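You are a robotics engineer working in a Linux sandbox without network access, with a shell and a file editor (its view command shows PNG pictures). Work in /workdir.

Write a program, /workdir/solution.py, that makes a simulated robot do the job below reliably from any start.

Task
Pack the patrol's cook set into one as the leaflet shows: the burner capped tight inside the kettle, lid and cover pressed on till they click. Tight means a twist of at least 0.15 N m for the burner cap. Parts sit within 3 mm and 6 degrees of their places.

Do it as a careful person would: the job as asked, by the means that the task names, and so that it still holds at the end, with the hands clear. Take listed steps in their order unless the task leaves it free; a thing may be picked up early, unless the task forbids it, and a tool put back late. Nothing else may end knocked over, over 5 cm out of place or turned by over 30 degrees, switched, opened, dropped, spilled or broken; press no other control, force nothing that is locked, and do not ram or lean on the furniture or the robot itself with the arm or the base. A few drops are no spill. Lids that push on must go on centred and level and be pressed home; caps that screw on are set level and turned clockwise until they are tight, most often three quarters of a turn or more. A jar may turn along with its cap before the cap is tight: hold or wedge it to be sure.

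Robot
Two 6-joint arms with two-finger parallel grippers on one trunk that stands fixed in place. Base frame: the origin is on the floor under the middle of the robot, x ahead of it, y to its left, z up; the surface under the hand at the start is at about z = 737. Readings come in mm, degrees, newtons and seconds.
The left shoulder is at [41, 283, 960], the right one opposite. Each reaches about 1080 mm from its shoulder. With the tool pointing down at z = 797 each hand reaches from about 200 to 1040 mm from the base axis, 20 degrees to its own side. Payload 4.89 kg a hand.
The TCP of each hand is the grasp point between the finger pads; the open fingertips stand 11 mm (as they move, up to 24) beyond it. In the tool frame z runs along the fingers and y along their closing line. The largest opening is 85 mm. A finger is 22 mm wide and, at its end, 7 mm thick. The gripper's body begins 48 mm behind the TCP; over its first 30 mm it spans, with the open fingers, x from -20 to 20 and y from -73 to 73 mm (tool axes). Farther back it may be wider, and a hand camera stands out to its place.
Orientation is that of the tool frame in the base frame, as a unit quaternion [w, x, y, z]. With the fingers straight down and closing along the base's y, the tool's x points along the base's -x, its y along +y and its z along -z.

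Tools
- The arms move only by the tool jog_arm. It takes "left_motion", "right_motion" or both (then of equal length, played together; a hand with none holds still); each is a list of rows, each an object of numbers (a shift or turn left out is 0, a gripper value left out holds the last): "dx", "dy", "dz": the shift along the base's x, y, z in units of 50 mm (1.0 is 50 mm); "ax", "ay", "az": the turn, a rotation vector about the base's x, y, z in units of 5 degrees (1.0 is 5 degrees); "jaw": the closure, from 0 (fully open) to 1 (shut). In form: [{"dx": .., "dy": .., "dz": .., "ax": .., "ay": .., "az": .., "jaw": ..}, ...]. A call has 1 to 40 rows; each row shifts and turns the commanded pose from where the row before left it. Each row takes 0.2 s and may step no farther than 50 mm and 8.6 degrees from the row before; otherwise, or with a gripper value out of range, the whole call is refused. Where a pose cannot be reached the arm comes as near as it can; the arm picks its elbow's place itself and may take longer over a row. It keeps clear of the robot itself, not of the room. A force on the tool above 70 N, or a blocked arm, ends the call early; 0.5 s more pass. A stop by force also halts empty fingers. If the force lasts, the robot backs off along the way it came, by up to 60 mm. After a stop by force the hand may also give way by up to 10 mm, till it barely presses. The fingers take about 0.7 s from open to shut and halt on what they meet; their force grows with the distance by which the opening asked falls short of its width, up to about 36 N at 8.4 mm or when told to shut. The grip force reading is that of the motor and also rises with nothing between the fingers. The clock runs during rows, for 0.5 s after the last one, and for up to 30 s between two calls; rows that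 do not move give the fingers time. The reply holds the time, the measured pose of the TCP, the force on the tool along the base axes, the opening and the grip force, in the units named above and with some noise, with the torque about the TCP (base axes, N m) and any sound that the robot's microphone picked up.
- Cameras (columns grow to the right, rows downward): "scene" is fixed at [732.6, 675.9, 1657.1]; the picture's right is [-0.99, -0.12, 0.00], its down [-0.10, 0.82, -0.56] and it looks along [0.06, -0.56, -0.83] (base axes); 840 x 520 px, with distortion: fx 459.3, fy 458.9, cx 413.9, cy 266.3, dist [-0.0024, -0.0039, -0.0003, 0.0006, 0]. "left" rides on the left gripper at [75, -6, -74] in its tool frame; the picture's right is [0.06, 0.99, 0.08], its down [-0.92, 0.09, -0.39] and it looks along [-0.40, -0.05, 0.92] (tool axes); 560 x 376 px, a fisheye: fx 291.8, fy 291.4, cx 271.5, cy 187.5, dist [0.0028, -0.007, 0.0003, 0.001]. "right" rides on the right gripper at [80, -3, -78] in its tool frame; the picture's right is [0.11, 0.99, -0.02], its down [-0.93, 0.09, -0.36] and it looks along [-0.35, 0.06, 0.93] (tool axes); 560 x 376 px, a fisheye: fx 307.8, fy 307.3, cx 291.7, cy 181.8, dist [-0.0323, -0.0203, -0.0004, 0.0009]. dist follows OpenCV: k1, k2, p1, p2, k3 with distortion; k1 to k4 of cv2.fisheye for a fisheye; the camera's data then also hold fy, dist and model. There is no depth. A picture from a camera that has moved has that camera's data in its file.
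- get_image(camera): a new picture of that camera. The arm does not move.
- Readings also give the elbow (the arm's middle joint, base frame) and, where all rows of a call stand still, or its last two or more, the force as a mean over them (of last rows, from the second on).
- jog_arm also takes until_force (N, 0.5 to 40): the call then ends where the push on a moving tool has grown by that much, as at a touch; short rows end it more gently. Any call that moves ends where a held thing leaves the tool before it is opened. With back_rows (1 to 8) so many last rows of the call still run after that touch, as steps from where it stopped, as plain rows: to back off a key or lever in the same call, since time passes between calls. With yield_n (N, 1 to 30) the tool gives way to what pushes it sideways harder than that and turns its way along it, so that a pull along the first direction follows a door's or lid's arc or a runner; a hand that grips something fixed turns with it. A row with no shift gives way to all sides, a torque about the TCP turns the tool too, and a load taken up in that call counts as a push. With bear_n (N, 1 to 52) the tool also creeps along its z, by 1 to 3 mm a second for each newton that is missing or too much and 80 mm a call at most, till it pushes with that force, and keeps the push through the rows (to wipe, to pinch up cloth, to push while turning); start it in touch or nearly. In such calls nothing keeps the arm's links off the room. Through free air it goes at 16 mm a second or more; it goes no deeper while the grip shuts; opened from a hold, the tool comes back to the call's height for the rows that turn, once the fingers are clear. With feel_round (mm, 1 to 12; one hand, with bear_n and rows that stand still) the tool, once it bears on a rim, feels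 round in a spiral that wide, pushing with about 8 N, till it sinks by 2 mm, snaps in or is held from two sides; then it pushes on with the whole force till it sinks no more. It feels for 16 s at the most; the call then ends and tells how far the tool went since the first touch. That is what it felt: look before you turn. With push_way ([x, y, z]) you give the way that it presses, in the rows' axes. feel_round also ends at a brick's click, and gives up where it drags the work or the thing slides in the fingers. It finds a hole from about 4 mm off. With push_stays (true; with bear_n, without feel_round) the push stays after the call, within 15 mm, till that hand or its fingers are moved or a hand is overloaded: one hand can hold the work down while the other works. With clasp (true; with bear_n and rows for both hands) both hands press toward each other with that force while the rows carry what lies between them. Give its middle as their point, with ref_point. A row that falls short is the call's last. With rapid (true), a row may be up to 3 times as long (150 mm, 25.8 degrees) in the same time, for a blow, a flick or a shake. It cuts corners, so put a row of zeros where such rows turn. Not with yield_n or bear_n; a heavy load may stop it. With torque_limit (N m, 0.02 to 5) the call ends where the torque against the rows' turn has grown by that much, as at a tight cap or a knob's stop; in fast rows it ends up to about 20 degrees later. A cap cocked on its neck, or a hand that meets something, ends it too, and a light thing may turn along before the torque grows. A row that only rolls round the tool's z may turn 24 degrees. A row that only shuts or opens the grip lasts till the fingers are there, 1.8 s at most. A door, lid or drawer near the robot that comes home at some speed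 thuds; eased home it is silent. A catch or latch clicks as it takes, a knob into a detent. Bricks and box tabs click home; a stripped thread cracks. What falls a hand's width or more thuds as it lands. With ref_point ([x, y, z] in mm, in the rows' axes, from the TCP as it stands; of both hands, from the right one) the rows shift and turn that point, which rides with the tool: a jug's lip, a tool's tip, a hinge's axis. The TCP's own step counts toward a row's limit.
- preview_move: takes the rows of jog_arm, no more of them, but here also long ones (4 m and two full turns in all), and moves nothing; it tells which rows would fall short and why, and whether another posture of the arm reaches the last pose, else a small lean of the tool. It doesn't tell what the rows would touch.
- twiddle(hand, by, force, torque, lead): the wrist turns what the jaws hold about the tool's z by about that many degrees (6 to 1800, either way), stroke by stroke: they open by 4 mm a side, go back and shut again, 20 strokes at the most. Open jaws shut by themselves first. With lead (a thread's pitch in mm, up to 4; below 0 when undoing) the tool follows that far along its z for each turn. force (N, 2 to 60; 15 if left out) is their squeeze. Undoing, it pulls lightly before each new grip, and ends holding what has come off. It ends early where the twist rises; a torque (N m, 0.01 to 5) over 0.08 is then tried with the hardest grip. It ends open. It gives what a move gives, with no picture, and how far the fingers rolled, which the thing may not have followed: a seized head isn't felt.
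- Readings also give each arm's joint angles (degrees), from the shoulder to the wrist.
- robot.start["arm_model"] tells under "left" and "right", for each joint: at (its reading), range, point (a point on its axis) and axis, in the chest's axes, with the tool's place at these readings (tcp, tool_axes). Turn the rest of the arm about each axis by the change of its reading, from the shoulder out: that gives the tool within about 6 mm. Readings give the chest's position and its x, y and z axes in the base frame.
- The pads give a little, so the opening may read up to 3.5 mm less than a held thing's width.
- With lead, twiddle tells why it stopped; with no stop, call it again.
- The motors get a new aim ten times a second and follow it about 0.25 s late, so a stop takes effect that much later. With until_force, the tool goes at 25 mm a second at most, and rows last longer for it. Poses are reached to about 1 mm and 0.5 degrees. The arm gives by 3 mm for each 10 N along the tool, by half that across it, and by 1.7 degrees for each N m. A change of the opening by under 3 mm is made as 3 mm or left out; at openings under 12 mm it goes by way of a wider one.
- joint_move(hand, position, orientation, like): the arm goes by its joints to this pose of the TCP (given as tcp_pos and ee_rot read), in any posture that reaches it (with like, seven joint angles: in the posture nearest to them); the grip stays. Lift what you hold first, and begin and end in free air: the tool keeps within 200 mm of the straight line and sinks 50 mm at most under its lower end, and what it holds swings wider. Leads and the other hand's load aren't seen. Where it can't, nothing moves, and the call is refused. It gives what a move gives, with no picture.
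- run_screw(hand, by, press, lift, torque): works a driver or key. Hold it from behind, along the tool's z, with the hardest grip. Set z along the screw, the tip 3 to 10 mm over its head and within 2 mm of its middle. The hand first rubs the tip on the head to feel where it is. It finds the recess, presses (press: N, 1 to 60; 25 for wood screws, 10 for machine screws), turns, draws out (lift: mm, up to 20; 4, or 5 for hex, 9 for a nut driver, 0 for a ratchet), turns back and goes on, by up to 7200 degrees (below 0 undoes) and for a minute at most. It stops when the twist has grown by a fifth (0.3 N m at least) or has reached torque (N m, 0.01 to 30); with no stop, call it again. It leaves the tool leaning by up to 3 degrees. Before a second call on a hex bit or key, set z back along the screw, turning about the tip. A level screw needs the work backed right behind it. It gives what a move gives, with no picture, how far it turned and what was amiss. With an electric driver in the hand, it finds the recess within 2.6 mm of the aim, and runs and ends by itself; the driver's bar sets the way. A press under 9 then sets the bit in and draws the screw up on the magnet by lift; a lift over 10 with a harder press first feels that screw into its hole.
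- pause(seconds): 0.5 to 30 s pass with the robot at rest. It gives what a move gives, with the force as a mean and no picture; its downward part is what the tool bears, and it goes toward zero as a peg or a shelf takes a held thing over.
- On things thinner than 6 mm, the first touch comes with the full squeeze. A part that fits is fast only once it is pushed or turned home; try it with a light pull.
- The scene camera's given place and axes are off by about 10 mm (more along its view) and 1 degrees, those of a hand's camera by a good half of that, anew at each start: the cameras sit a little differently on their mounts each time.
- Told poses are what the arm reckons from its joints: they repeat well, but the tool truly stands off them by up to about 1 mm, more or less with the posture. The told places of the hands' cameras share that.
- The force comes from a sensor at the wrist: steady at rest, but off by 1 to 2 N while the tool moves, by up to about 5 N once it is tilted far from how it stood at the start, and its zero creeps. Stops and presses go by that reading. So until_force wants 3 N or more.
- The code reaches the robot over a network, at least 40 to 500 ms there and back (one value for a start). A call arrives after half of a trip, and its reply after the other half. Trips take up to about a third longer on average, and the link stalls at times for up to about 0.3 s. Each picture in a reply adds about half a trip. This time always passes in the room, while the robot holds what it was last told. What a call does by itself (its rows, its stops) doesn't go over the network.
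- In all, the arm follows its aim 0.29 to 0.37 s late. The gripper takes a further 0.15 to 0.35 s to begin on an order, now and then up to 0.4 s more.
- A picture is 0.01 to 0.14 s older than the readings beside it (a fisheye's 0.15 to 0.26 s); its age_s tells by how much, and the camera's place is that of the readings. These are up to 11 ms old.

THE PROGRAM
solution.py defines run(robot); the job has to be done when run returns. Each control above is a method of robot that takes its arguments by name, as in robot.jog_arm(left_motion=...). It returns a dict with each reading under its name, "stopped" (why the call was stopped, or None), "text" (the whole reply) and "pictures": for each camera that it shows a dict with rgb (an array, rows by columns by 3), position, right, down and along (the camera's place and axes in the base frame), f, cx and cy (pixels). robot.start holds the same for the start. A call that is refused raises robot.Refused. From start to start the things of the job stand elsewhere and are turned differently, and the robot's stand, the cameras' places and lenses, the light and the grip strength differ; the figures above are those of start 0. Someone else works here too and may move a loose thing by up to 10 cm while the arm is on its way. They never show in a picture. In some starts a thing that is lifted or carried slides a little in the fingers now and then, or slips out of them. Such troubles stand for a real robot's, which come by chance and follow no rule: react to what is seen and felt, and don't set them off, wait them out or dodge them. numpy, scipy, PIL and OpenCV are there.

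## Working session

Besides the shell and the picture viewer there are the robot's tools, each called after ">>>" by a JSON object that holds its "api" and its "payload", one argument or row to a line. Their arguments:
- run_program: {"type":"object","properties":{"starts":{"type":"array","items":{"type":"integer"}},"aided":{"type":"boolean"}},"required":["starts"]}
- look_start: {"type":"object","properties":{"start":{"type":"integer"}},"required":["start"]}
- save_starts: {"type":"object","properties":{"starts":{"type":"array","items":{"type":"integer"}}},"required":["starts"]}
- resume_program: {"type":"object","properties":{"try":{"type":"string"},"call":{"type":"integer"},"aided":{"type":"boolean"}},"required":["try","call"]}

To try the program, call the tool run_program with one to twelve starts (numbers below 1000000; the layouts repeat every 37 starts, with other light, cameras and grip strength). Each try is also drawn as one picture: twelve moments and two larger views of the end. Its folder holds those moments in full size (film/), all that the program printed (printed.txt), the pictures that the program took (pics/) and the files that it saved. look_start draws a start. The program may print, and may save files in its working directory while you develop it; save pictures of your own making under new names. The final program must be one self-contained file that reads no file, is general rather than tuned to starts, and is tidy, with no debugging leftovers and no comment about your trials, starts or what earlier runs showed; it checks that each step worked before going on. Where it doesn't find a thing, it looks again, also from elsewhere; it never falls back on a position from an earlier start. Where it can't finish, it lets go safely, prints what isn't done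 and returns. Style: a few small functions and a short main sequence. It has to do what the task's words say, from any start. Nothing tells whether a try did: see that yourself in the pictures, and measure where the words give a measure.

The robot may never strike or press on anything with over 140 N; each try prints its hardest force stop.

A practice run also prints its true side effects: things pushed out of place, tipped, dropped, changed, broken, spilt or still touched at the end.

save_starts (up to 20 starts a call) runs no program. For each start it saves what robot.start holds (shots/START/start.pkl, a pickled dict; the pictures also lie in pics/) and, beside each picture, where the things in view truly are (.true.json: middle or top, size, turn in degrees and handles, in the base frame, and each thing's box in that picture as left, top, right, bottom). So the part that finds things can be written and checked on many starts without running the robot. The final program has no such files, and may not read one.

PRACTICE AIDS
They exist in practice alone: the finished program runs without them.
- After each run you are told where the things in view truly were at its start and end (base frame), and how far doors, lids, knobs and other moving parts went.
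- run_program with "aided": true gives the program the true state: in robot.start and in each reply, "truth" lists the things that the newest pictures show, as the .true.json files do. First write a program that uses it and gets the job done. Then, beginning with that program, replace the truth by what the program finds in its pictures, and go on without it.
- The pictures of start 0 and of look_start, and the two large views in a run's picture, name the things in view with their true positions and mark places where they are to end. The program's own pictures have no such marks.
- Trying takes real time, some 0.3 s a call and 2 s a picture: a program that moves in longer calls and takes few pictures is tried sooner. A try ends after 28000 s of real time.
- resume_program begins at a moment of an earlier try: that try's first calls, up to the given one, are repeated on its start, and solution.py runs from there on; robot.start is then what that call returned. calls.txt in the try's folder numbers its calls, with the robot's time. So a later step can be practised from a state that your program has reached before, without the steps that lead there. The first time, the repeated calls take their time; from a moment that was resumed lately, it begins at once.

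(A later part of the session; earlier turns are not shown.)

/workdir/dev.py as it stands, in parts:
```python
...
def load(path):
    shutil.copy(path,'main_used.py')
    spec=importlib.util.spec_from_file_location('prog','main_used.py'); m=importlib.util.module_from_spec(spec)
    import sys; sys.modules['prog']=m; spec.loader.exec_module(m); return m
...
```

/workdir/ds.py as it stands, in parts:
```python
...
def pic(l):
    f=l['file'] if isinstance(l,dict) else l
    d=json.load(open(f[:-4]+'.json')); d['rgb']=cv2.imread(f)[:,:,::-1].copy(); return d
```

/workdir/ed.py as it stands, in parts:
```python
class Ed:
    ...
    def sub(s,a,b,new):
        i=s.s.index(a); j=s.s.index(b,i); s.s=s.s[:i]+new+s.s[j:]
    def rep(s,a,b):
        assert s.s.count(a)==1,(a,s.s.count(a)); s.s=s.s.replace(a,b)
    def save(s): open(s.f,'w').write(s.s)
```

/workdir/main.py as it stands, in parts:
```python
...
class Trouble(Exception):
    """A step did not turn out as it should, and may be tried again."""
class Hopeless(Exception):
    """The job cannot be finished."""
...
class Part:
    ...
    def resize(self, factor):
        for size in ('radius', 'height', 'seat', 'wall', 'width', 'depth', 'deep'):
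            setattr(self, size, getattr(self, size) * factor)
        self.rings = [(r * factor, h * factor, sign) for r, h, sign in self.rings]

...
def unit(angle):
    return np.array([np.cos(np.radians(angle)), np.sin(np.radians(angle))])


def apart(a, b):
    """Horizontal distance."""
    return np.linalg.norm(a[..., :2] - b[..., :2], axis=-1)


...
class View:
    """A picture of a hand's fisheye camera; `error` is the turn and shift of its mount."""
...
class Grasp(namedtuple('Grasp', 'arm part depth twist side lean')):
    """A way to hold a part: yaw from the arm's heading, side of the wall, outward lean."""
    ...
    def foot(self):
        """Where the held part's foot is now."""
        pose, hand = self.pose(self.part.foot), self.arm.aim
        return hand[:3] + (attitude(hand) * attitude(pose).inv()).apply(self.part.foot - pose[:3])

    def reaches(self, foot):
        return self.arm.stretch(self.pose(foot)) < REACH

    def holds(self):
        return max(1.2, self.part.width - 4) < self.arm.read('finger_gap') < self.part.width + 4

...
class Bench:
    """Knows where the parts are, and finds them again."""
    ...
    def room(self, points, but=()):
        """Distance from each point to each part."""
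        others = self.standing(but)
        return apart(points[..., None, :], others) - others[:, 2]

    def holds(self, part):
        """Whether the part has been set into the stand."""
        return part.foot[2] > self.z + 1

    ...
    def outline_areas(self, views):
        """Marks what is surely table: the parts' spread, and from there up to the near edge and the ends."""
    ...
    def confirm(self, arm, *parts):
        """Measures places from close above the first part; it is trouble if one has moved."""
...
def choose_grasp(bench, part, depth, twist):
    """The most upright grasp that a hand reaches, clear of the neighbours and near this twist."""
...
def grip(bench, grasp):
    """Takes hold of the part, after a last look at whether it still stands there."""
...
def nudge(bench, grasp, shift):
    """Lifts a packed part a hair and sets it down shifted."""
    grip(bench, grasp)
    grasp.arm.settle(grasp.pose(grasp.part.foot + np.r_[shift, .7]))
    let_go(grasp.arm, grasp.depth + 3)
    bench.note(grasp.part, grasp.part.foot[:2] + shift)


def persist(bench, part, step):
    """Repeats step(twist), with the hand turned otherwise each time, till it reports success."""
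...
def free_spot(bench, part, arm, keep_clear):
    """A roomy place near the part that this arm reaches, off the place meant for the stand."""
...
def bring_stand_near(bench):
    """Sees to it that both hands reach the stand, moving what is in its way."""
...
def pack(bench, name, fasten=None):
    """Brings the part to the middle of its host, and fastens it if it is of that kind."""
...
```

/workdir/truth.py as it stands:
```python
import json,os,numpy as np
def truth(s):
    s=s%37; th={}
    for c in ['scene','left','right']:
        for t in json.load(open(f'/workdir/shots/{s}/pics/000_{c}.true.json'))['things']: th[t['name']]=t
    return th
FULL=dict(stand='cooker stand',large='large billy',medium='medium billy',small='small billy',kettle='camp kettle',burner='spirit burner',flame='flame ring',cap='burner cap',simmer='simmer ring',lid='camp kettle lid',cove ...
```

```bash
cd /workdir && sed -n 353,610p main.py
```

```text
        """Where the held part's foot is now."""
        pose, hand = self.pose(self.part.foot), self.arm.aim
        return hand[:3] + (attitude(hand) * attitude(pose).inv()).apply(self.part.foot - pose[:3])

    def reaches(self, foot):
        return self.arm.stretch(self.pose(foot)) < REACH

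    def holds(self):
        return max(1.2, self.part.width - 4) < self.arm.read('finger_gap') < self.part.width + 4

    def seen_slide(self):
        """How the part lies in the fingers, by the hand's camera."""
        view, hand, part = self.arm.look(), self.arm.pose, self.part

        def pixels_of(_, slide):
            held = self.pose(part.foot, slide)
            turn = (attitude(held) * attitude(hand).inv()).as_matrix()
            return view.project((outline(part.rings) + part.foot - held[:3]) @ turn + hand[:3])

        tilt = part.radius / 20
        return fit([view], part.rings, pixels_of, np.zeros(5), [.3, .5, 3, tilt, tilt],
                   (8, 6, 4, 3, 2, 2, 1.5, 1.5, 1, 1))


# ---------------------------------------------------------------- the table and what stands on it

class Bench:
    """Knows where the parts are, and finds them again."""
    GRID = grid_between((330, -830), (1200, 830), 2.5)

    def __init__(self, robot):
        self.arms = [Arm(robot, 'left'), Arm(robot, 'right')]
        self.working = self.arms[0]
        self.parts = {part.name: part for part in cook_set()}
        self.stack = [self.parts['stand']]
        self.z = 740.     # the table's rough height, till it is seen and felt
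        self.areas = []
        for part in self.parts.values():
            part.foot = np.array([0, 0, self.z])

    def standing(self, but=()):
        """Rows of x, y, radius and top of the parts."""
        return np.array([[*part.foot[:2], part.radius, part.foot[2] + part.height]
                         for part in self.parts.values() if part not in but])

    def room(self, points, but=()):
        """Distance from each point to each part."""
        others = self.standing(but)
        return apart(points[..., None, :], others) - others[:, 2]

    def holds(self, part):
        """Whether the part has been set into the stand."""
        return part.foot[2] > self.z + 1

    def note(self, part, place):
        """Takes down a part's new place; what is packed in it has moved along."""
        shift = np.r_[place - part.foot[:2], 0]
        for each in self.stack[self.stack.index(part):] if part in self.stack else [part]:
            each.foot = each.foot + shift

    def visible(self, part):
        """A copy of the part with those of its edges that show."""
        return replace(part, rings=part.rims if part in self.stack[:-1] else part.rings)

    def park(self, but=None):
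        for arm in self.arms:
            aside = np.array([480, 640 * arm.sign, self.z + 300, 0, 0, 0])
            if arm is not but and apart(arm.pose, aside) > 20:
                arm.travel(aside, self.z + 150, step=45)

    def go(self, arm, pose, gap=85):
        """Takes the empty hand to a pose, over the parts and with the other hand out of its way."""
        self.park(but=arm)
        self.working = arm
        arm.travel(pose, max(self.z + 105, self.standing()[:, 3].max() + 35), gap=gap)

    def overviews(self, yaw):
        """Views from high up that cover the table."""
        for arm in self.arms:
            for x, y, lean in ((560, 150, 0), (700, 120, 0), (860, 180, -15),
                               (860, 480, -15), (660, 500, 0), (500, 450, 0)):
                self.go(arm, np.array([x + 10 * arm.sign, y * arm.sign, self.z + 345, yaw * arm.sign, lean, 0]))
                yield arm.look()

    def find(self, views, parts, slack=1):
        """Places the parts where the views show them best; returns those that they don't show."""
        scores = {part: match(views, part, self.GRID, slack) for part in parts}
        while scores:
            best = max(scores, key=lambda part: scores[part].max())
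            if scores[best].max() < SEEN:
                break
            self.note(best, self.GRID.reshape(-1, 2)[scores.pop(best).argmax()])
            for part, score in scores.items():
                score[apart(self.GRID, best.foot) < best.radius + part.radius - 10] = 0
        return list(scores)

    def calibrate(self, views, parts, z_spread, blurs):
        """Fits the cameras' mounts, the table's height, the set's size and the parts' places."""
        rings = [ring for part in parts for ring in part.rims]
        owners = [index for index, part in enumerate(parts) for _ in part.rims]
        points, (left, right) = outline(rings), (arm.camera_error for arm in self.arms)

        def feet(values):
            return np.c_[values[14:].reshape(-1, 2), np.full(len(parts), values[12])]

        def pixels_of(view, values):
            return view.project(points * values[13] + feet(values)[owners, None],
                                values[:6] if view.error is left else values[6:12])

        guess = np.r_[left, right, self.z, 1, np.ravel([part.foot[:2] for part in parts])]
        spread = [1, 1, 1, 6, 6, 6] * 2 + [z_spread, .03] + [10, 10] * len(parts)
        values = fit(views, rings, pixels_of, guess, spread, blurs)
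        left[:], right[:], self.z = values[:6], values[6:12], values[12]
        for part, foot in zip(parts, feet(values)):
            part.foot = foot
        for part in self.parts.values():
            part.foot[2] = self.z
            part.resize(values[13])

    def outline_areas(self, views):
        """Marks what is surely table: the parts' spread, and from there up to the near edge and the ends."""
        def votes(angle, span=200):
            before = (rims @ unit(angle)).min() + 10 - self.GRID @ unit(angle)
            return np.histogram(before, span // 5, (0, span), weights=(lines * np.exp(-2j * np.radians(angle))).real)[0]

        def to_edge(points, angle, span=200):
            edge = (rims @ unit(angle)).min() - max(5 * votes(angle, span).argmax() - 35, 0)
            return np.vstack([points, points - np.outer(points @ unit(angle) - edge, unit(angle))])

        _, edges, covered = zip(*(view.from_above(self.GRID, self.z) for view in views))
        lines = sum((edge ** 2).sum(2) for edge in edges) / (sum(covered) + 1)
        rims = np.vstack([outline([(r, 0, 0)])[0, :, :2] + [x, y] for x, y, r, _ in self.standing()])
        ahead = max(np.arange(-40, 40, .25), key=lambda angle: votes(angle).max())
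        middle = to_edge(rims, ahead)
        lines *= self.GRID @ unit(ahead) > (middle @ unit(ahead)).min()
        ends = [to_edge(middle[middle @ unit(angle) < (rims @ unit(angle)).min() + 200], angle, 300)
                for angle in (ahead - 90, ahead + 90)]
        self.areas = [ConvexHull(points).equations for points in (middle, *ends)]

    def spots(self, radius):
        """Places where a thing of this radius stands wholly on the table."""
        points = self.GRID[::3, ::3].reshape(-1, 2)
        return points[np.min([(points @ area[:, :2].T + area[:, 2]).max(1) for area in self.areas], 0) < 2 - radius]

    def touch_table(self, arm):
        spots = self.spots(30)
        cost = np.maximum(60 - self.room(spots).min(1), 0) * 20 + abs(apart(spots, arm.base) - 700)
        for _ in range(3):
            spot = spots[cost.argmin()]
            pose = np.r_[spot, self.z + fingertip(0), arm.heading(spot), 0, 0]
            self.go(arm, pose + 90 * UP, gap=0)
            if arm.feel(pose + 18 * UP, slowly=1) < 3 and arm.feel(pose - 22 * UP, slowly=40) > 3:
                return arm.pose[2] - fingertip(0)
            cost[apart(spots, spot) < 120] = np.inf
        raise Hopeless('the table top could not be felt')

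    def views_around(self, arm):
        """Close views of a part from all sides, which show how the camera sits on the hand."""
        part = min(self.parts.values(), key=lambda part: abs(apart(part.foot, arm.base) - 600) - 2 * part.radius)
        for yaw in arm.heading(part.foot) + np.linspace(-150, 150, 5):
            self.go(arm, np.r_[part.foot[:2] + 25 * unit(yaw), self.z + 125, yaw, 0, 0])
            yield arm.look()

    def survey(self):
        """Finds all parts. The billies differ by size alone, so the others give the scale first."""
        parts, views = list(self.parts.values()), []
        distinct = [self.parts[name] for name in ('stand', 'cover', 'lid', 'simmer ring', 'flame ring')]
        for yaw in (0, 40, -40):
            views += self.overviews(yaw)
            missing = self.find(views, distinct, slack=4)
            if len(missing) < 3:
                self.calibrate(views, [p for p in distinct if p not in missing], 10, (8, 8, 6, 6, 4, 4, 3, 2, 2))
                missing = self.find(views, parts)
            if not missing:
                break
        else:
            raise Hopeless('not found: ' + ', '.join(part.name for part in missing))
        self.outline_areas(views)
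        heights = []
        for arm in self.arms[::-1]:
            heights.append(self.touch_table(arm))
            views += self.views_around(arm)
        self.z = np.mean(heights) if np.ptp(heights) < 3 else min(heights)
        self.calibrate(views, parts, .01, (10, 8, 6, 4, 3, 2, 2, 1.5, 1.5, 1, 1))

    def look_round(self):
        """Finds the loose parts anew, and the stand by the innermost billy that it holds."""
        loose, pot = [part for part in self.parts.values() if part not in self.stack], self.visible(self.stack[:4][-1])
        for part in loose:
            part.foot[2] = self.z
        views = []
        for yaw in (0, 40):
            views += self.overviews(yaw)
            if not (missing := self.find(views, loose + [pot])):
                return self.note(self.stack[0], pot.foot[:2])
        raise Hopeless('not found upright on the table: ' + ', '.join(part.name for part in missing))

    def close_view(self, arm, part):
        """A view from straight above the part, with the hand leaning so that all of it shows."""
        top = part.foot[2] + part.height
        z = max(top + 2.6 * part.radius, self.standing()[:, 3].max() + 115)
        lean = max(np.degrees(np.arctan2(part.radius + 14, z - top)) - arm.sight_behind, 0)
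        turns = [[yaw, lean, 0] for yaw in arm.heading(part.foot) + arm.sign * np.arange(0, 161, 20)]
        poses = [np.r_[[*part.foot[:2], z] - attitude(turn).apply(arm.camera_place), turn] for turn in turns]
        self.go(arm, min(poses, key=lambda pose: max(arm.stretch(pose), REACH)))
        return arm.look()

    def confirm(self, arm, *parts):
        """Measures places from close above the first part; it is trouble if one has moved."""
        view = self.close_view(arm, parts[0])
        for part in parts:
            if part in self.stack and part.tint != GREY:
                silhouette = replace(part, rings=[(*max(part.rings)[:2], -1)], tint=ANY)
                place, score = locate(view.filtered(part.tint), silhouette, 8)
            else:
                place, score = locate(view, self.visible(part), 8)
            if score < (SEEN / 2 if self.holds(part) else SEEN):
                self.look_round()
                raise Trouble(f'the {part.name} was not where it had been')
            self.note(part, place)


# ---------------------------------------------------------------- handling

def clearance(bench, grasp, foot):
    """Least distance of the open fingers, the gripper and its camera from the other parts."""
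    half, tip = grasp.part.width / 2 + 8, fingertip(grasp.part.width)
    sections = [(0, 11, half + 7), (20, 12, half + 13), (38, 14, half + 17), (48, 19, half + 32),
                (62, 20, 72), (95, 38, 30)]
    hull = [[x * deep, y * wide, tip - up] for up, deep, wide in sections for x in (-1, 0, 1) for y in (-1, 1)]
    hull += [[x, y, -55] for x in (65, 100) for y in (-22, 22)]
    pose, others = grasp.pose(foot), bench.standing(but=[grasp.part])
    points = (attitude(pose).apply(hull) + pose[:3])[:, None]
    others = others[apart(others, foot) > 15]
    return np.maximum(apart(points, others) - others[:, 2], points[..., 2] - others[:, 3]).min(initial=99)


def choose_grasp(bench, part, depth, twist):
    """The most upright grasp that a hand reaches, clear of the neighbours and near this twist."""
    lifted = np.r_[part.foot[:2], bench.z + 95]
    if part.wall and bench.holds(part):
        depth -= part.drop
    for lean in (0, 10, 18, 26, 34, 42):
        grasps = [Grasp(arm, part, part.deep if lean else depth, turn, side, lean)
                  for arm in bench.arms for turn in range(-160, 161, 10) for side in (-1, 1)
                  if not lean or abs(turn) > 120]
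        gaps = {grasp: clearance(bench, grasp, part.foot) for grasp in grasps if grasp.reaches(lifted)}
        if max(gaps.values(), default=0) > 2:
            return max((grasp for grasp in gaps if gaps[grasp] > 2),
                       key=lambda grasp: 6 * min(gaps[grasp], 14) - .5 * abs(grasp.twist - twist)
                       - .3 * max(grasp.arm.stretch(grasp.pose(lifted)), 600)
                       - 200 * (bench.holds(part) and grasp.arm is not bench.working))
    raise Trouble(f'no hand can get at the {part.name}')


def grip(bench, grasp):
    """Takes hold of the part, after a last look at whether it still stands there."""
    arm, part = grasp.arm, grasp.part
```

```bash
cd /workdir && grep -nE "free_spot|transfer\(|relocate|PRINT" runs/026_start137/trace.txt | cut -c1-220 | head -30; grep -n -A12 "< calibrate" runs/026_start137/trace.txt | tail -14 | cut -c1-200
```

```text
93:  > relocate(<large billy [739.7, -51.8, 737.6]>)
106:      > free_spot(<large billy [740.2, -51.2, 737.6]>, right, [757.5, -5.0])
107:      < free_spot [825.0, 280.0, 737.6] 
108:      > transfer(Grasp(right,<large billy [740.2, -51.2, 737.6]>,16.11,0,-1,0), [825.0, 280.0, 737.6])
160:      PRINT large billy: it came to rest 18 mm off its height; trying again
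175:      > free_spot(<large billy [739.9, -51.9, 737.6]>, right, [757.5, -5.0])
176:      < free_spot [825.0, 280.0, 737.6] 
177:      > transfer(Grasp(right,<large billy [739.9, -51.9, 737.6]>,16.11,40,1,0), [825.0, 280.0, 737.6])
221:      PRINT large billy: it came to rest 17 mm off its height; trying again
236:      > free_spot(<large billy [740.3, -52.9, 737.6]>, right, [757.5, -5.0])
237:      < free_spot [825.0, 280.0, 737.6] 
238:      > transfer(Grasp(right,<large billy [740.3, -52.9, 737.6]>,16.11,-40,-1,0), [825.0, 280.0, 737.6])
285:      PRINT large billy: it came to rest 18 mm off its height; trying again
300:      > free_spot(<large billy [741.1, -53.3, 737.6]>, right, [757.5, -5.0])
301:      < free_spot [825.0, 280.0, 737.6] 
302:      > transfer(Grasp(right,<large billy [741.1, -53.3, 737.6]>,16.11,80,1,0), [825.0, 280.0, 737.6])
346:      PRINT large billy: it came to rest 17 mm off its height; trying again
361:      > free_spot(<large billy [741.0, -53.5, 737.6]>, right, [757.5, -5.0])
362:      < free_spot [825.0, 280.0, 737.6] 
363:      > transfer(Grasp(right,<large billy [741.0, -53.5, 737.6]>,16.11,-80,-1,0), [825.0, 280.0, 737.6])
413:      PRINT large billy: it came to rest 17 mm off its height; trying again
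428:      > free_spot(<large billy [741.1, -53.7, 737.6]>, right, [757.5, -5.0])
429:      < free_spot [825.0, 280.0, 737.6] 
430:      > transfer(Grasp(right,<large billy [741.1, -53.7, 737.6]>,16.11,20,1,0), [825.0, 280.0, 737.6])
474:      PRINT large billy: it came to rest 15 mm off its height; trying again
489:      > free_spot(<large billy [741.3, -54.1, 737.6]>, right, [757.5, -5.0])
490:      < free_spot [825.0, 280.0, 737.6] 
491:      > transfer(Grasp(right,<large billy [741.3, -54.1, 737.6]>,16.11,-20,-1,0), [825.0, 280.0, 737.6])
531:      PRINT large billy: it came to rest 17 mm off its height; trying again
546:      > free_spot(<large billy [740.6, -54.2, 737.6]>, right, [757.5, -5.0])
--
79:  < calibrate  z 737.6 scale 1.0069 cam [[-0.15, -0.02, 0.16, -5.69, -1.82, 3.01], [-0.02, 0.29, -0.04, 4.65, 1.53, 7.23]]
80-      <stand [900.8, -235.7, 737.6]> ERR [-0.2, -0.7] tilt 0 z [737.0, 786.0]
81-      <large billy [739.7, -51.8, 737.6]> ERR [-0.3, -0.8] tilt 0 z [737.0, 790.0]
82-      <medium billy [868.2, -472.6, 737.6]> ERR [0.2, 0.4] tilt 0 z [737.0, 794.0]
83-      <small billy [1001.6, -42.3, 737.6]> ERR [0.6, -0.3] tilt 0 z [737.0, 798.0]
84-      <kettle [716.7, -434.9, 737.6]> ERR [-0.3, 0.1] tilt 0 z [737.0, 798.0]
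85-      <burner [763.7, -321.8, 737.6]> ERR [-0.3, 0.2] tilt 0 z [737.0, 763.0]
86-      <flame ring [760.8, 175.2, 737.6]> ERR [-0.2, -0.8] tilt 0 z [737.0, 755.0]
87-      <cap [744.7, -243.8, 737.6]> ERR [-0.3, 0.2] tilt 0 z [737.0, 757.0]
88-      <simmer ring [855.0, 115.0, 737.6]> ERR [-1.0, -1.0] tilt 0 z [737.0, 751.0]
89-      <lid [947.9, 221.5, 737.6]> ERR [-1.1, -0.5] tilt 0 z [737.0, 760.0]
90-      <cover [678.2, -681.4, 737.6]> ERR [0.2, 0.6] tilt 0 z [737.0, 813.0]
91-< survey  
```

```bash
cd /workdir && sed -n 300,353p main.py; sed -n 106,162p runs/026_start137/trace.txt | sed 's/^ *//' | cut -c1-200
```

```text
            if self.reply['stopped'] or 'out of reach' in self.reply['text']:
                self.aim = self.pose
                return self.reply['stopped'] or 'out of reach'
        miss = self.pose - way[-1]
        pushing = miss[2] > 1 and self.read('ft_force')[2] > 2
        self.aim = way[-1] + (.5 * miss if poses and not pushing else 0)

    def move(self, *poses, **options):
        if stopped := self.play(poses, **options):
            raise Trouble(stopped)

    def travel(self, pose, height, **options):
        """Goes to the pose, crossing over at this height at least."""
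        here = self.aim
        self.move(here + UP * max(height - here[2], 0), pose + UP * max(height - pose[2], 0), pose, **options)

    def settle(self, pose):
        """Goes to a pose nearby as exactly as the arm can."""
        for _ in range(5):
            if np.linalg.norm((self.pose - pose) * [1, 1, .5, .5, .3, .3]) > .45:
                self.move(pose)

    def feel(self, pose, slowly=10):
        """Goes down toward the pose, the last part slowly, till it touches; returns the height left."""
        heights = np.arange(0, np.clip(self.aim[2] - pose[2], 1, slowly), 1.2)[::-1]
        self.play([pose + height * UP for height in heights], step=2.5, rest=0, until_force=3.5)
        return self.pose[2] - pose[2]

    def push(self, force):
        """Changes the downward push to this force, making up for the way the arm gives."""
        give = np.r_[.083 * unit(self.heading(self.aim)), .58, 0, 0, 0]
        self.play([self.aim - give * (force - self.read('ft_force')[2])], step=4)

    def open_to(self, gap):
        self.play([], gap=gap, rest=4)

    def look(self):
        return View(self.robot.get_image(camera=self.side)['pictures'][self.side], self.camera_error)


class Grasp(namedtuple('Grasp', 'arm part depth twist side lean')):
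    """A way to hold a part: yaw from the arm's heading, side of the wall, outward lean."""

    def pose(self, foot, slide=np.zeros(5)):
        """The hand's pose with the part upright at foot, after a slide (shift, tilt) in the fingers."""
        part, yaw = self.part, self.arm.heading(foot) + self.twist
        depth = self.depth - 5 * np.sin(np.radians(self.lean))
        pinched = foot + np.r_[self.side * part.wall * unit(yaw + 90), part.height - depth]
        pad = slide[:3] + [-6 * np.sign(self.lean), 0, fingertip(part.width)]
        rotation = attitude([yaw, self.lean, 0]) * Rotation.from_rotvec([*-slide[3:], 0], degrees=True)
        return np.r_[pinched - rotation.apply(pad), angles(rotation, yaw)]

    def foot(self):
        """Where the held part's foot is now."""
> free_spot(<large billy [740.2, -51.2, 737.6]>, right, [757.5, -5.0])
< free_spot [825.0, 280.0, 737.6] 
> transfer(Grasp(right,<large billy [740.2, -51.2, 737.6]>,16.11,0,-1,0), [825.0, 280.0, 737.6])
> grip(Grasp(right,<large billy [740.2, -51.2, 737.6]>,16.11,0,-1,0))
#57 169.7s R 7 [-35.1, -95.0, -85.2, 3.4, -10.0, 0.1] [16.0]  -> [764.1, -122.7, 819.5] F [0.2, 0.9, 0.2] Tz 0.0 gap 16.0  
#58 171.2s R 3 [0.1, -0.1, 0.4, 0.0, -0.1, -0.0]   -> [763.8, -122.6, 820.7] F [0.2, 0.9, 0.6] Tz 0.0 gap 16.0  
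#59 172.6s R 3 [0.2, -0.1, -0.2, 0.0, -0.1, -0.0]   -> [763.7, -122.6, 820.7] F [0.1, 0.9, 0.9] Tz 0.0 gap 16.0  
#60 174.1s R 3 [0.3, -0.1, -0.2, 0.0, -0.1, -0.0]   -> [764.8, -123.3, 819.4] F [-0.3, 0.8, 0.8] Tz 0.0 gap 16.0  
#61 175.5s R 3 [-0.3, 0.2, 0.5, 0.0, -0.1, -0.0]   -> [764.6, -123.2, 820.6] F [-0.1, 0.9, 0.6] Tz -0.01 gap 16.0  
#62 176.9s R 3 [-0.2, 0.2, -0.1, 0.0, -0.1, -0.0]   -> [763.7, -122.6, 820.5] F [-0.1, 1.0, 1.1] Tz -0.01 gap 16.0  
#63 picture 24 right
> locate(<large billy [740.2, -51.2, 737.6]>, 12)
< locate [[739.93, -50.88],0.47] ERR [-0.1, 0.1] tilt 0 z [737.0, 790.0]
#64 180.1s R 10 [0.3, -0.1, -23.2, 0.0, -0.1, -0.0]  {'until_force': 3.5} -> [763.9, -122.5, 797.1] F [-0.2, 0.7, 1.4] Tz 0.0 gap 16.0  
#65 181.6s R 3 [0.2, -0.2, 0.1, 0.0, 0.2, -0.0]   -> [763.9, -122.5, 797.3] F [-0.7, 0.5, 1.4] Tz 0.0 gap 16.0  
#66 183.0s R 3 [0.2, -0.2, -0.0, 0.0, 0.2, -0.0]   -> [764.5, -123.2, 796.9] F [-0.6, 0.4, 0.4] Tz 0.0 gap 16.0  
#67 184.5s R 3 [-0.1, 0.2, 0.2, -0.2, 0.0, -0.0]   -> [764.5, -123.2, 796.9] F [-0.4, 0.5, 1.0] Tz 0.0 gap 16.0  
#68 186.1s R 3 [-0.1, 0.2, 0.2, -0.2, 0.0, -0.0]   -> [764.6, -123.1, 796.9] F [-0.4, 0.4, 0.9] Tz 0.0 gap 16.0  
#69 187.6s R 3 [-0.2, 0.1, 0.2, 0.0, -0.2, -0.0]   -> [764.4, -122.9, 798.1] F [-0.6, 0.7, 0.7] Tz -0.02 gap 16.0  
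#70 189.8s R 4 [0, 0, 0, 0, 0, 0] [0.0]  -> [764.4, -122.9, 798.1] F [-0.4, 0.7, 1.1] Tz 0.0 gap 3.5  
< grip  
> seen_slide(Grasp(right,<large billy [740.2, -51.2, 737.6]>,16.11,0,-1,0))
#71 picture 25 right
< seen_slide [0.21, 0.14, 0.64, -0.48, -0.31] true [741.0, -51.0, 764.0] tilt 0 z [737.0, 790.0]
> carry(Grasp(right,<large billy [740.2, -51.2, 737.6]>,16.11,0,-1,0), [825.0, 280.0, 737.6])
#72 196.0s R 25 [-7.5, 274.4, 70.8, 0.2, 0.0, 16.8]   -> [756.1, 151.6, 868.5] F [0.4, 0.8, -0.7] Tz 0.0 gap 3.5  
< carry  
> lower(Grasp(right,<large billy [740.2, -51.2, 737.6]>,16.11,0,-1,0), [825.0, 280.0, 737.6], [0.21, 0.14, 0.64, -0.48, -0.31], 0)
> seen_slide(Grasp(right,<large billy [740.2, -51.2, 737.6]>,16.11,0,-1,0))
#73 picture 26 right
< seen_slide [0.31, 0.17, 0.82, 0.04, -0.25] true [713.0, 213.0, 833.0] tilt 0 z [807.0, 860.0]
#74 198.4s R 6 [0.4, -0.0, 0.0, 0.1, 0.0, 0.0]   -> [756.7, 151.2, 869.2] F [-0.1, 1.0, -0.4] Tz -0.03 gap 3.5  
#75 200.4s R 6 [0.1, 0.2, -0.4, -0.2, 0.1, 0.0]   -> [756.7, 151.6, 868.1] F [0.0, 0.9, -0.5] Tz -0.02 gap 3.5  
#76 202.5s R 6 [0.1, -0.0, 0.2, 0.0, -0.1, 0.0]   -> [756.7, 151.8, 868.5] F [-0.3, 0.9, -0.1] Tz -0.02 gap 3.5  
#77 204.5s R 6 [0.1, -0.1, -0.0, 0.0, -0.1, 0.0]   -> [756.7, 151.7, 868.3] F [0.1, 0.9, -0.6] Tz -0.01 gap 3.5  
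#78 206.6s R 6 [0.1, -0.1, 0.1, -0.1, 0.1, 0.0]   -> [756.9, 150.8, 868.5] F [0.1, 1.0, -0.5] Tz -0.01 gap 3.5  
#79 215.6s R 40 [7.0, 4.4, -45.1, 0.1, 0.0, -0.1]  {'until_force': 3.5} -> [764.3, 155.3, 824.8] F [-0.3, 1.1, -0.1] Tz 0.0 gap 3.5  
#80 218.5s R 27 [3.3, 2.1, -31.0, 0.0, 0.0, -0.0]  {'until_force': 3.5} -> [764.9, 155.2, 815.8] F [0.0, 0.8, 1.4] Tz 0.0 gap 3.5 STOP stopped in row 11 (right hand): the force on the tool changed by 
<! lower Trouble it came to rest 18 mm off its height
#81 220.2s R 4 [0, 0, 0, 0, 0, 0] [0.0]  -> [764.9, 155.2, 815.8] F [0.2, 1.0, 0.5] Tz -0.01 gap 3.5  
> carry(Grasp(right,<large billy [740.2, -51.2, 737.6]>,16.11,0,-1,0), [740.19, -51.25, 737.6], margin=35)
#82 225.2s R 21 [-0.7, -278.0, 50.4, 0.1, 0.0, -16.7]   -> [763.7, -122.9, 865.6] F [-0.3, 1.3, -0.3] Tz -0.02 gap 3.5  
< carry  
> lower(Grasp(right,<large billy [740.2, -51.2, 737.6]>,16.11,0,-1,0), [740.19, -51.25, 737.6], [0.21, 0.14, 0.64, -0.48, -0.31])
> seen_slide(Grasp(right,<large billy [740.2, -51.2, 737.6]>,16.11,0,-1,0))
#83 picture 27 right
< seen_slide [0.09, 0.16, 0.35, 0.09, -0.18] true [739.0, -52.0, 831.0] tilt 0 z [804.0, 858.0]
#84 226.9s R 3 [0.3, 0.0, 0.0, 0.1, 0.1, -0.1]   -> [763.7, -122.8, 865.5] F [-0.3, 1.4, -0.5] Tz -0.02 gap 3.5  
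#85 228.4s R 3 [0.3, -0.0, 0.2, 0.1, 0.1, -0.1]   -> [764.2, -123.3, 865.8] F [0.0, 0.9, -0.7] Tz -0.03 gap 3.5  
#86 229.8s R 3 [0.0, 0.2, 0.1, -0.0, -0.1, 0.2]   -> [764.2, -123.1, 866.8] F [-0.1, 1.3, -0.1] Tz -0.03 gap 3.5  
#87 231.3s R 3 [0.0, 0.1, -0.4, -0.1, 0.0, -0.0]   -> [764.3, -123.1, 866.3] F [0.2, 1.5, -0.1] Tz -0.02 gap 3.5  
#88 238.2s R 34 [-0.0, 0.1, -73.9, -0.1, 0.0, -0.0]  {'until_force': 3.5} -> [764.2, -122.8, 798.3] F [0.6, 0.7, 1.6] Tz -0.01 gap 3.5 STOP stopped in row 31 (right hand): the force on the tool change
< lower  
<! transfer Trouble it came to rest 18 mm off its height
PRINT large billy: it came to rest 18 mm off its height; trying again
> let_go(right, 22)
#89 240.1s R 4 [0, 0, 0, 0, 0, 0] [13.0]  -> [764.2, -122.8, 798.3] F [0.1, 0.8, 1.1] Tz -0.01 gap 12.8  
```

```bash
cd /workdir && cat t_plan.py; echo ------; cat t_area.py; echo -----; cat ed.py; cat ds.py; ls runs | sed 's/.*start//' | awk '{print $1%37}' | sort -n | uniq -c | wc -l; ls runs | tr '\n' ' '
```

```text
import sys,pickle; sys.path.insert(0,'exp')
import a1, numpy as np
from a1 import *
from truth import truth
for st in range(37):
    class Rb: start=pickle.load(open(f'shots/{st}/start.pkl','rb'))
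    Rb.start['truth']=list(truth(st).values()); a1.T.clear()
    s=Job(Rb); pts=np.concatenate([xy(n)+p.radius*unit(np.arange(0,360,20)).T for n,p in s.P.items()]); s.hull=ConvexHull(pts).equations
    W,block,d=s.work_spot(); out=[f'{st} move {np.linalg.norm(W-xy("stand")):.0f} d {d:.0f}']
    for m in block:
        p=s.plan(m); c,g,dd=s.free_spot(m,p[0],W); out.append(f'[clear {m} by {np.linalg.norm(c-xy(m)):.0f} gap {g:.0f}]'); T[m]['centre'][:2]=c
    p=s.plan('stand'); out.append(f'lean{p[3]}' if p[3] else ''); T['stand']['centre'][:2]=W
    for n in list(PARTS)[1:]:
        p=s.plan(n)
        if p is None: out.append(f'NOPLAN {n}')
        else:
            cl=s.clearance(s.grasp_pose(n,xy(n),s.z,*p[1:]),n)
            if p[3]: c,g,dd=s.free_spot(n,p[0],W); out.append(f'{n} lean {p[3]} by {np.linalg.norm(c-xy(n)):.0f} gap {g:.0f};')
            if cl<9: out.append(f'{n} cl {cl:.0f};')
        s.packed.append(n)
    print(*out)
------
import sys,json,glob,numpy as np,cv2,main as m
from ds import load,pic
def top(d):
    L=load(d); cal={s:[x for x in L if x['cal'] and x['side']==s][-1]['cal'] for s in('left','right')}
    V=[m.View(pic(l),np.array(cal[l['side']]['err'])) for l in L[:12]]; c=cal['left']
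    b=m.Bench.__new__(m.Bench); b.z=c['z']; b.parts={p.name:p for p in m.cook_set()}
    for n,p in b.parts.items(): p.resize(c['scale']); p.foot=np.array(L[13]['cal']['feet'][n])
    b.outline_areas(V)
    G=m.grid_between((250,-950),(1300,950),5); c,_,w=zip(*(v.from_above(G,b.z) for v in V))
    w=[k/(1+(m.apart(G,v.position)/150)**6) for k,v in zip(w,V)]
    im=sum(a*b[...,None] for a,b in zip(c,w))/(sum(w)[...,None]+1e-9)
    im[abs(np.min([(G@A[:,:2].T+A[:,2]).max(2) for A in b.areas],0))<3]=(255,0,0)
    im=np.uint8(np.clip(im,0,255))[::-1,::-1,::-1].copy(); cv2.putText(im,d[-3:],(3,15),0,.5,(255,255,255)); return im
if __name__=='__main__':
    from mont import mont
    D={d[-3:]:d for d in sorted(sum((glob.glob(f'runs/{a}*') for a in sys.argv[1:]),[]))}
    mont([top(d) for d in D.values()],'v/m.png',4)
-----
class Ed:
    def __init__(s,f='/workdir/main.py'): s.f=f; s.s=open(f).read()
    def sub(s,a,b,new):
        i=s.s.index(a); j=s.s.index(b,i); s.s=s.s[:i]+new+s.s[j:]
    def rep(s,a,b):
        assert s.s.count(a)==1,(a,s.s.count(a)); s.s=s.s.replace(a,b)
    def save(s): open(s.f,'w').write(s.s)
import json,glob,os,numpy as np,cv2
def load(run):
    L=json.load(open(f'{run}/log.json'))
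    files=sorted(f for f in glob.glob(f'{run}/pics/*.png') if not os.path.basename(f).startswith('000_'))
    assert len(files)==len(L),(len(files),len(L))
    for l,f in zip(L,files): l['file']=f
    return L
def pic(l):
    f=l['file'] if isinstance(l,dict) else l
    d=json.load(open(f[:-4]+'.json')); d['rgb']=cv2.imread(f)[:,:,::-1].copy(); return d
30
002_start1 004_start0 005_start16 006_start16 007_start16 008_start16 009_start16 010_start16 011_start16 012_start16 013_start0 013_start11 013_start2 013_start3 013_start5 013_start7 014_start0 015_start0 016_start111 016_start112 017_start0 018_start113 018_start114 018_start115 018_start116 019_start116 019_start117 019_start118 019_start119 019_start120 019_start121 020_start116 021_start116 021_start119 021_start120 021_start122 021_start123 021_start124 022_start124 023_start116 024_start125 024_start126 024_start127 024_start128 024_start129 024_start130 025_start127 025_start130 025_start131 025_start132 025_start133 025_start134 026_start134 026_start135 026_start136 026_start137 026_start138 026_start139 026_start140 
```

```bash
cd /workdir && cat > t_reach.py <<'E'
import pickle,numpy as np,main as m
class Rb: start=pickle.load(open('shots/0/start.pkl','rb'))
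b=m.Bench(Rb)
for z in (727,747):
  for p in b.parts.values():
    out=[]
    for arm in b.arms:
        for lean in (0,18,42):
            ok=[d for d in range(300,1300,5) if any(m.Grasp(arm,p,p.depth,t,1,lean).reaches(np.r_[arm.base[:2]+d*m.unit(-20*arm.sign),z+95]) for t in range(-160,161,20) if not lean or abs(t)>120)]
            out.append((ok[0],ok[-1]))
    print(z,p.name,out)
E
python3 t_reach.py
```

```text
727 stand [(300, 975), (300, 1005), (300, 1085), (300, 975), (300, 1010), (300, 1080)]
727 large billy [(300, 970), (300, 1000), (300, 1080), (300, 970), (300, 1005), (300, 1075)]
727 medium billy [(300, 960), (300, 1000), (300, 1075), (300, 960), (300, 1000), (300, 1070)]
727 small billy [(300, 955), (300, 995), (300, 1070), (300, 955), (300, 995), (300, 1070)]
727 kettle [(300, 935), (300, 985), (300, 1065), (300, 935), (300, 985), (300, 1060)]
727 burner [(300, 900), (300, 975), (300, 1055), (300, 900), (300, 975), (300, 1055)]
727 flame ring [(300, 900), (300, 975), (300, 1055), (300, 900), (300, 975), (300, 1055)]
727 cap [(300, 900), (300, 975), (300, 1055), (300, 900), (300, 975), (300, 1055)]
727 simmer ring [(300, 900), (300, 975), (300, 1055), (300, 900), (300, 975), (300, 1055)]
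727 lid [(300, 900), (300, 975), (300, 1055), (300, 900), (300, 975), (300, 1055)]
727 cover [(300, 890), (300, 970), (300, 1055), (300, 890), (300, 970), (300, 1055)]
747 stand [(300, 970), (300, 1000), (300, 1080), (300, 970), (300, 1005), (300, 1075)]
747 large billy [(300, 965), (300, 1000), (300, 1080), (300, 965), (300, 1000), (300, 1075)]
747 medium billy [(300, 955), (300, 995), (300, 1075), (300, 955), (300, 995), (300, 1070)]
747 small billy [(300, 950), (300, 990), (300, 1070), (300, 950), (300, 990), (300, 1065)]
747 kettle [(300, 930), (300, 980), (300, 1065), (300, 930), (300, 980), (300, 1060)]
747 burner [(300, 895), (300, 970), (300, 1055), (300, 895), (300, 970), (300, 1055)]
747 flame ring [(300, 895), (300, 970), (300, 1055), (300, 895), (300, 970), (300, 1055)]
747 cap [(300, 895), (300, 970), (300, 1055), (300, 895), (300, 970), (300, 1055)]
747 simmer ring [(300, 895), (300, 970), (300, 1055), (300, 895), (300, 970), (300, 1055)]
747 lid [(300, 895), (300, 975), (300, 1055), (300, 895), (300, 975), (300, 1055)]
747 cover [(300, 885), (300, 965), (300, 1055), (300, 885), (300, 965), (300, 1055)]/workdir/main.py:271: RuntimeWarning: invalid value encountered in arcsin
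  return np.degrees(np.arctan2(y, x) + self.sign * np.arcsin(133 / np.hypot(x, y)))
```

```bash
cd /workdir && cp main.py exp/main_v3.py && cat > /tmp/e.py <<'E'
from ed import Ed
e=Ed()
e.sub('def free_spot(','def bring_stand_near','''def free_spot(bench, part, arm, keep_clear):
    """A roomy place near the part that this arm reaches, off the place meant for the stand; else None."""
    spots = bench.spots(max(part.radius, 45))
    gap = np.minimum(bench.room(spots, but=[part]).min(1), apart(spots, keep_clear) - 85) - part.radius
    usable = (gap > 10) & (abs(apart(spots, arm.base) - 650) < 205 + part.wall / 2)
    cost = apart(spots, part.foot) + 8 * np.maximum(45 - gap, 0)
    return np.r_[spots[usable][cost[usable].argmin()], bench.z] if usable.any() else None


def relocate(bench, part, spot_for):
    """Moves a part across the table, to spot_for(arm), with an arm for which there is such a place."""
    def step(twist):
        arms = [arm for arm in bench.arms if spot_for(arm) is not None]
        if not arms:
            raise Hopeless(f'there is no room to set the {part.name} down')
        grasp = choose_grasp(bench, arms, part, part.deep, twist)
        spot = spot_for(grasp.arm)
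        bench.confirm(grasp.arm, part)
        transfer(bench, grasp, spot)
        return True

    persist(bench, part, step)


''')
e.rep('def choose_grasp(bench, part, depth, twist):\n    """The most upright grasp that a hand reaches,','def choose_grasp(bench, arms, part, depth, twist):\n    """The most upright grasp that one of the arms reaches,')
e.rep('for arm in bench.arms for turn in range','for arm in arms for turn in range')
e.rep('grasp = choose_grasp(bench, part, part.depth, twist)','grasp = choose_grasp(bench, bench.arms, part, part.depth, twist)')
e.rep('nudge(bench, choose_grasp(bench, part, part.depth, twist), shift)','nudge(bench, choose_grasp(bench, bench.arms, part, part.depth, twist), shift)')
e.rep('''    grip(bench, grasp)
    misjudged =''','''    if not placing.reaches(lifted):
        raise Trouble('its place is out of reach')
    grip(bench, grasp)
    misjudged =''')
e.save()
E
PYTHONPATH=. python3 /tmp/e.py && cat > t_plan.py <<'E'
import sys,json,glob,os,pickle,numpy as np,main as m
from ds import load,pic
def bench(d):
    L=load(d); cal={s:[x for x in L if x['cal'] and x['side']==s][-1]['cal'] for s in('left','right')}
    c=cal['left']
    class Rb: start=pickle.load(open('shots/0/start.pkl','rb'))
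    b=m.Bench(Rb); b.z=c['z']
    for n,p in b.parts.items(): p.resize(c['scale']); p.foot=np.array(L[13]['cal']['feet'][n]); p.foot[2]=b.z
    f=f'exp/area_{d[-3:]}.npz'
    if not os.path.exists(f):
        V=[m.View(pic(l),np.array(cal[l['side']]['err'])) for l in L[:12]]; b.outline_areas(V); np.savez(f,*b.areas)
    b.areas=list(np.load(f).values()); return b
out=[]
def transfer(b,g,foot,drop=0):
    p=g.part; lifted=np.r_[foot[:2],b.z+95]
    ok=any(g._replace(twist=t).reaches(lifted) for t in range(-160,161,10))
    if foot[2]<b.z+1: out.append(f'[{p.name} {g.arm.side[0]} lean{g.lean} by {m.apart(foot,p.foot):.0f} gap {b.room(foot[:2],but=[p]).min()-p.radius:.0f}]')
    if not ok: out.append(f'UNREACH {p.name}')
    p.foot=foot
m.transfer=transfer; m.Bench.confirm=lambda *a:None; m.sits_home=lambda b,p: b.holds(p); m.let_go=lambda *a:None
if __name__=='__main__':
  D={d[-3:]:d for d in sorted(sum((glob.glob(f'runs/{a}*') for a in sys.argv[1:]),[]))}
  for k,d in D.items():
    out.clear()
    try:
        b=bench(d); m.bring_stand_near(b)
        for n in list(b.parts)[1:]: m.pack(b,n)
    except Exception as e: out.append(f'EXC {e!r}')
    print(k,int(k)%37,*out,flush=True)
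E
timeout 570 python3 t_plan.py 025 026
```

```text
127 16
130 19
131 20 [stand l lean0 by 152 gap 13]
132 21 [stand r lean0 by 66 gap 21]
133 22 [stand l lean0 by 83 gap 27]
134 23 [large billy l lean0 by 338 gap 47] [stand r lean0 by 209 gap 32] [lid l lean10 by 68 gap 48]
135 24 [simmer ring r lean0 by 296 gap 47] [stand r lean0 by 170 gap 17]
136 25 [stand r lean0 by 51 gap 34] [lid l lean10 by 66 gap 50] [cover l lean10 by 48 gap 58]
137 26 [large billy l lean0 by 426 gap 47] [stand r lean0 by 262 gap 51] [small billy r lean26 by 149 gap 47] [lid l lean10 by 55 gap 144]
138 27 [stand r lean0 by 25 gap 31]
139 28
140 29 [cap l lean0 by 159 gap 47] [stand l lean0 by 151 gap 36]
```

```bash
cd /workdir && timeout 570 python3 t_plan.py 016 018 019 021 024
```

```text
111 0 EXC KeyError('cal')
112 1 EXC KeyError('cal')
113 2 [stand r lean0 by 98 gap 17] [flame ring l lean26 by 125 gap 67]
114 3 [stand l lean0 by 67 gap 37]
115 4 [stand l lean0 by 35 gap 34]
116 5 [simmer ring l lean0 by 86 gap 37] [stand l lean0 by 255 gap 26] [cover r lean18 by 80 gap 65]
117 6 [stand l lean0 by 33 gap 32]
118 7 [stand r lean0 by 113 gap 13] [cap l lean10 by 47 gap 105]
119 8 [burner r lean0 by 197 gap 31] [stand r lean0 by 104 gap 38] [flame ring l lean18 by 140 gap 46]
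120 9 [medium billy r lean0 by 476 gap 23] [stand r lean0 by 209 gap 38] [simmer ring r lean34 by 154 gap 178] [cover l lean34 by 186 gap 49]
121 10 [burner r lean0 by 188 gap 46] [stand r lean0 by 175 gap 12] [lid l lean10 by 75 gap 409]
122 11 [flame ring l lean0 by 134 gap 42] [stand l lean0 by 137 gap 45]
123 12
124 13
125 14 [stand l lean0 by 74 gap 39]
126 15
127 16
128 17 [stand r lean0 by 58 gap 16]
129 18 [flame ring r lean0 by 65 gap 39] [stand r lean0 by 101 gap 32] [lid l lean10 by 85 gap 92] [cover l lean18 by 93 gap 63]
130 19
```

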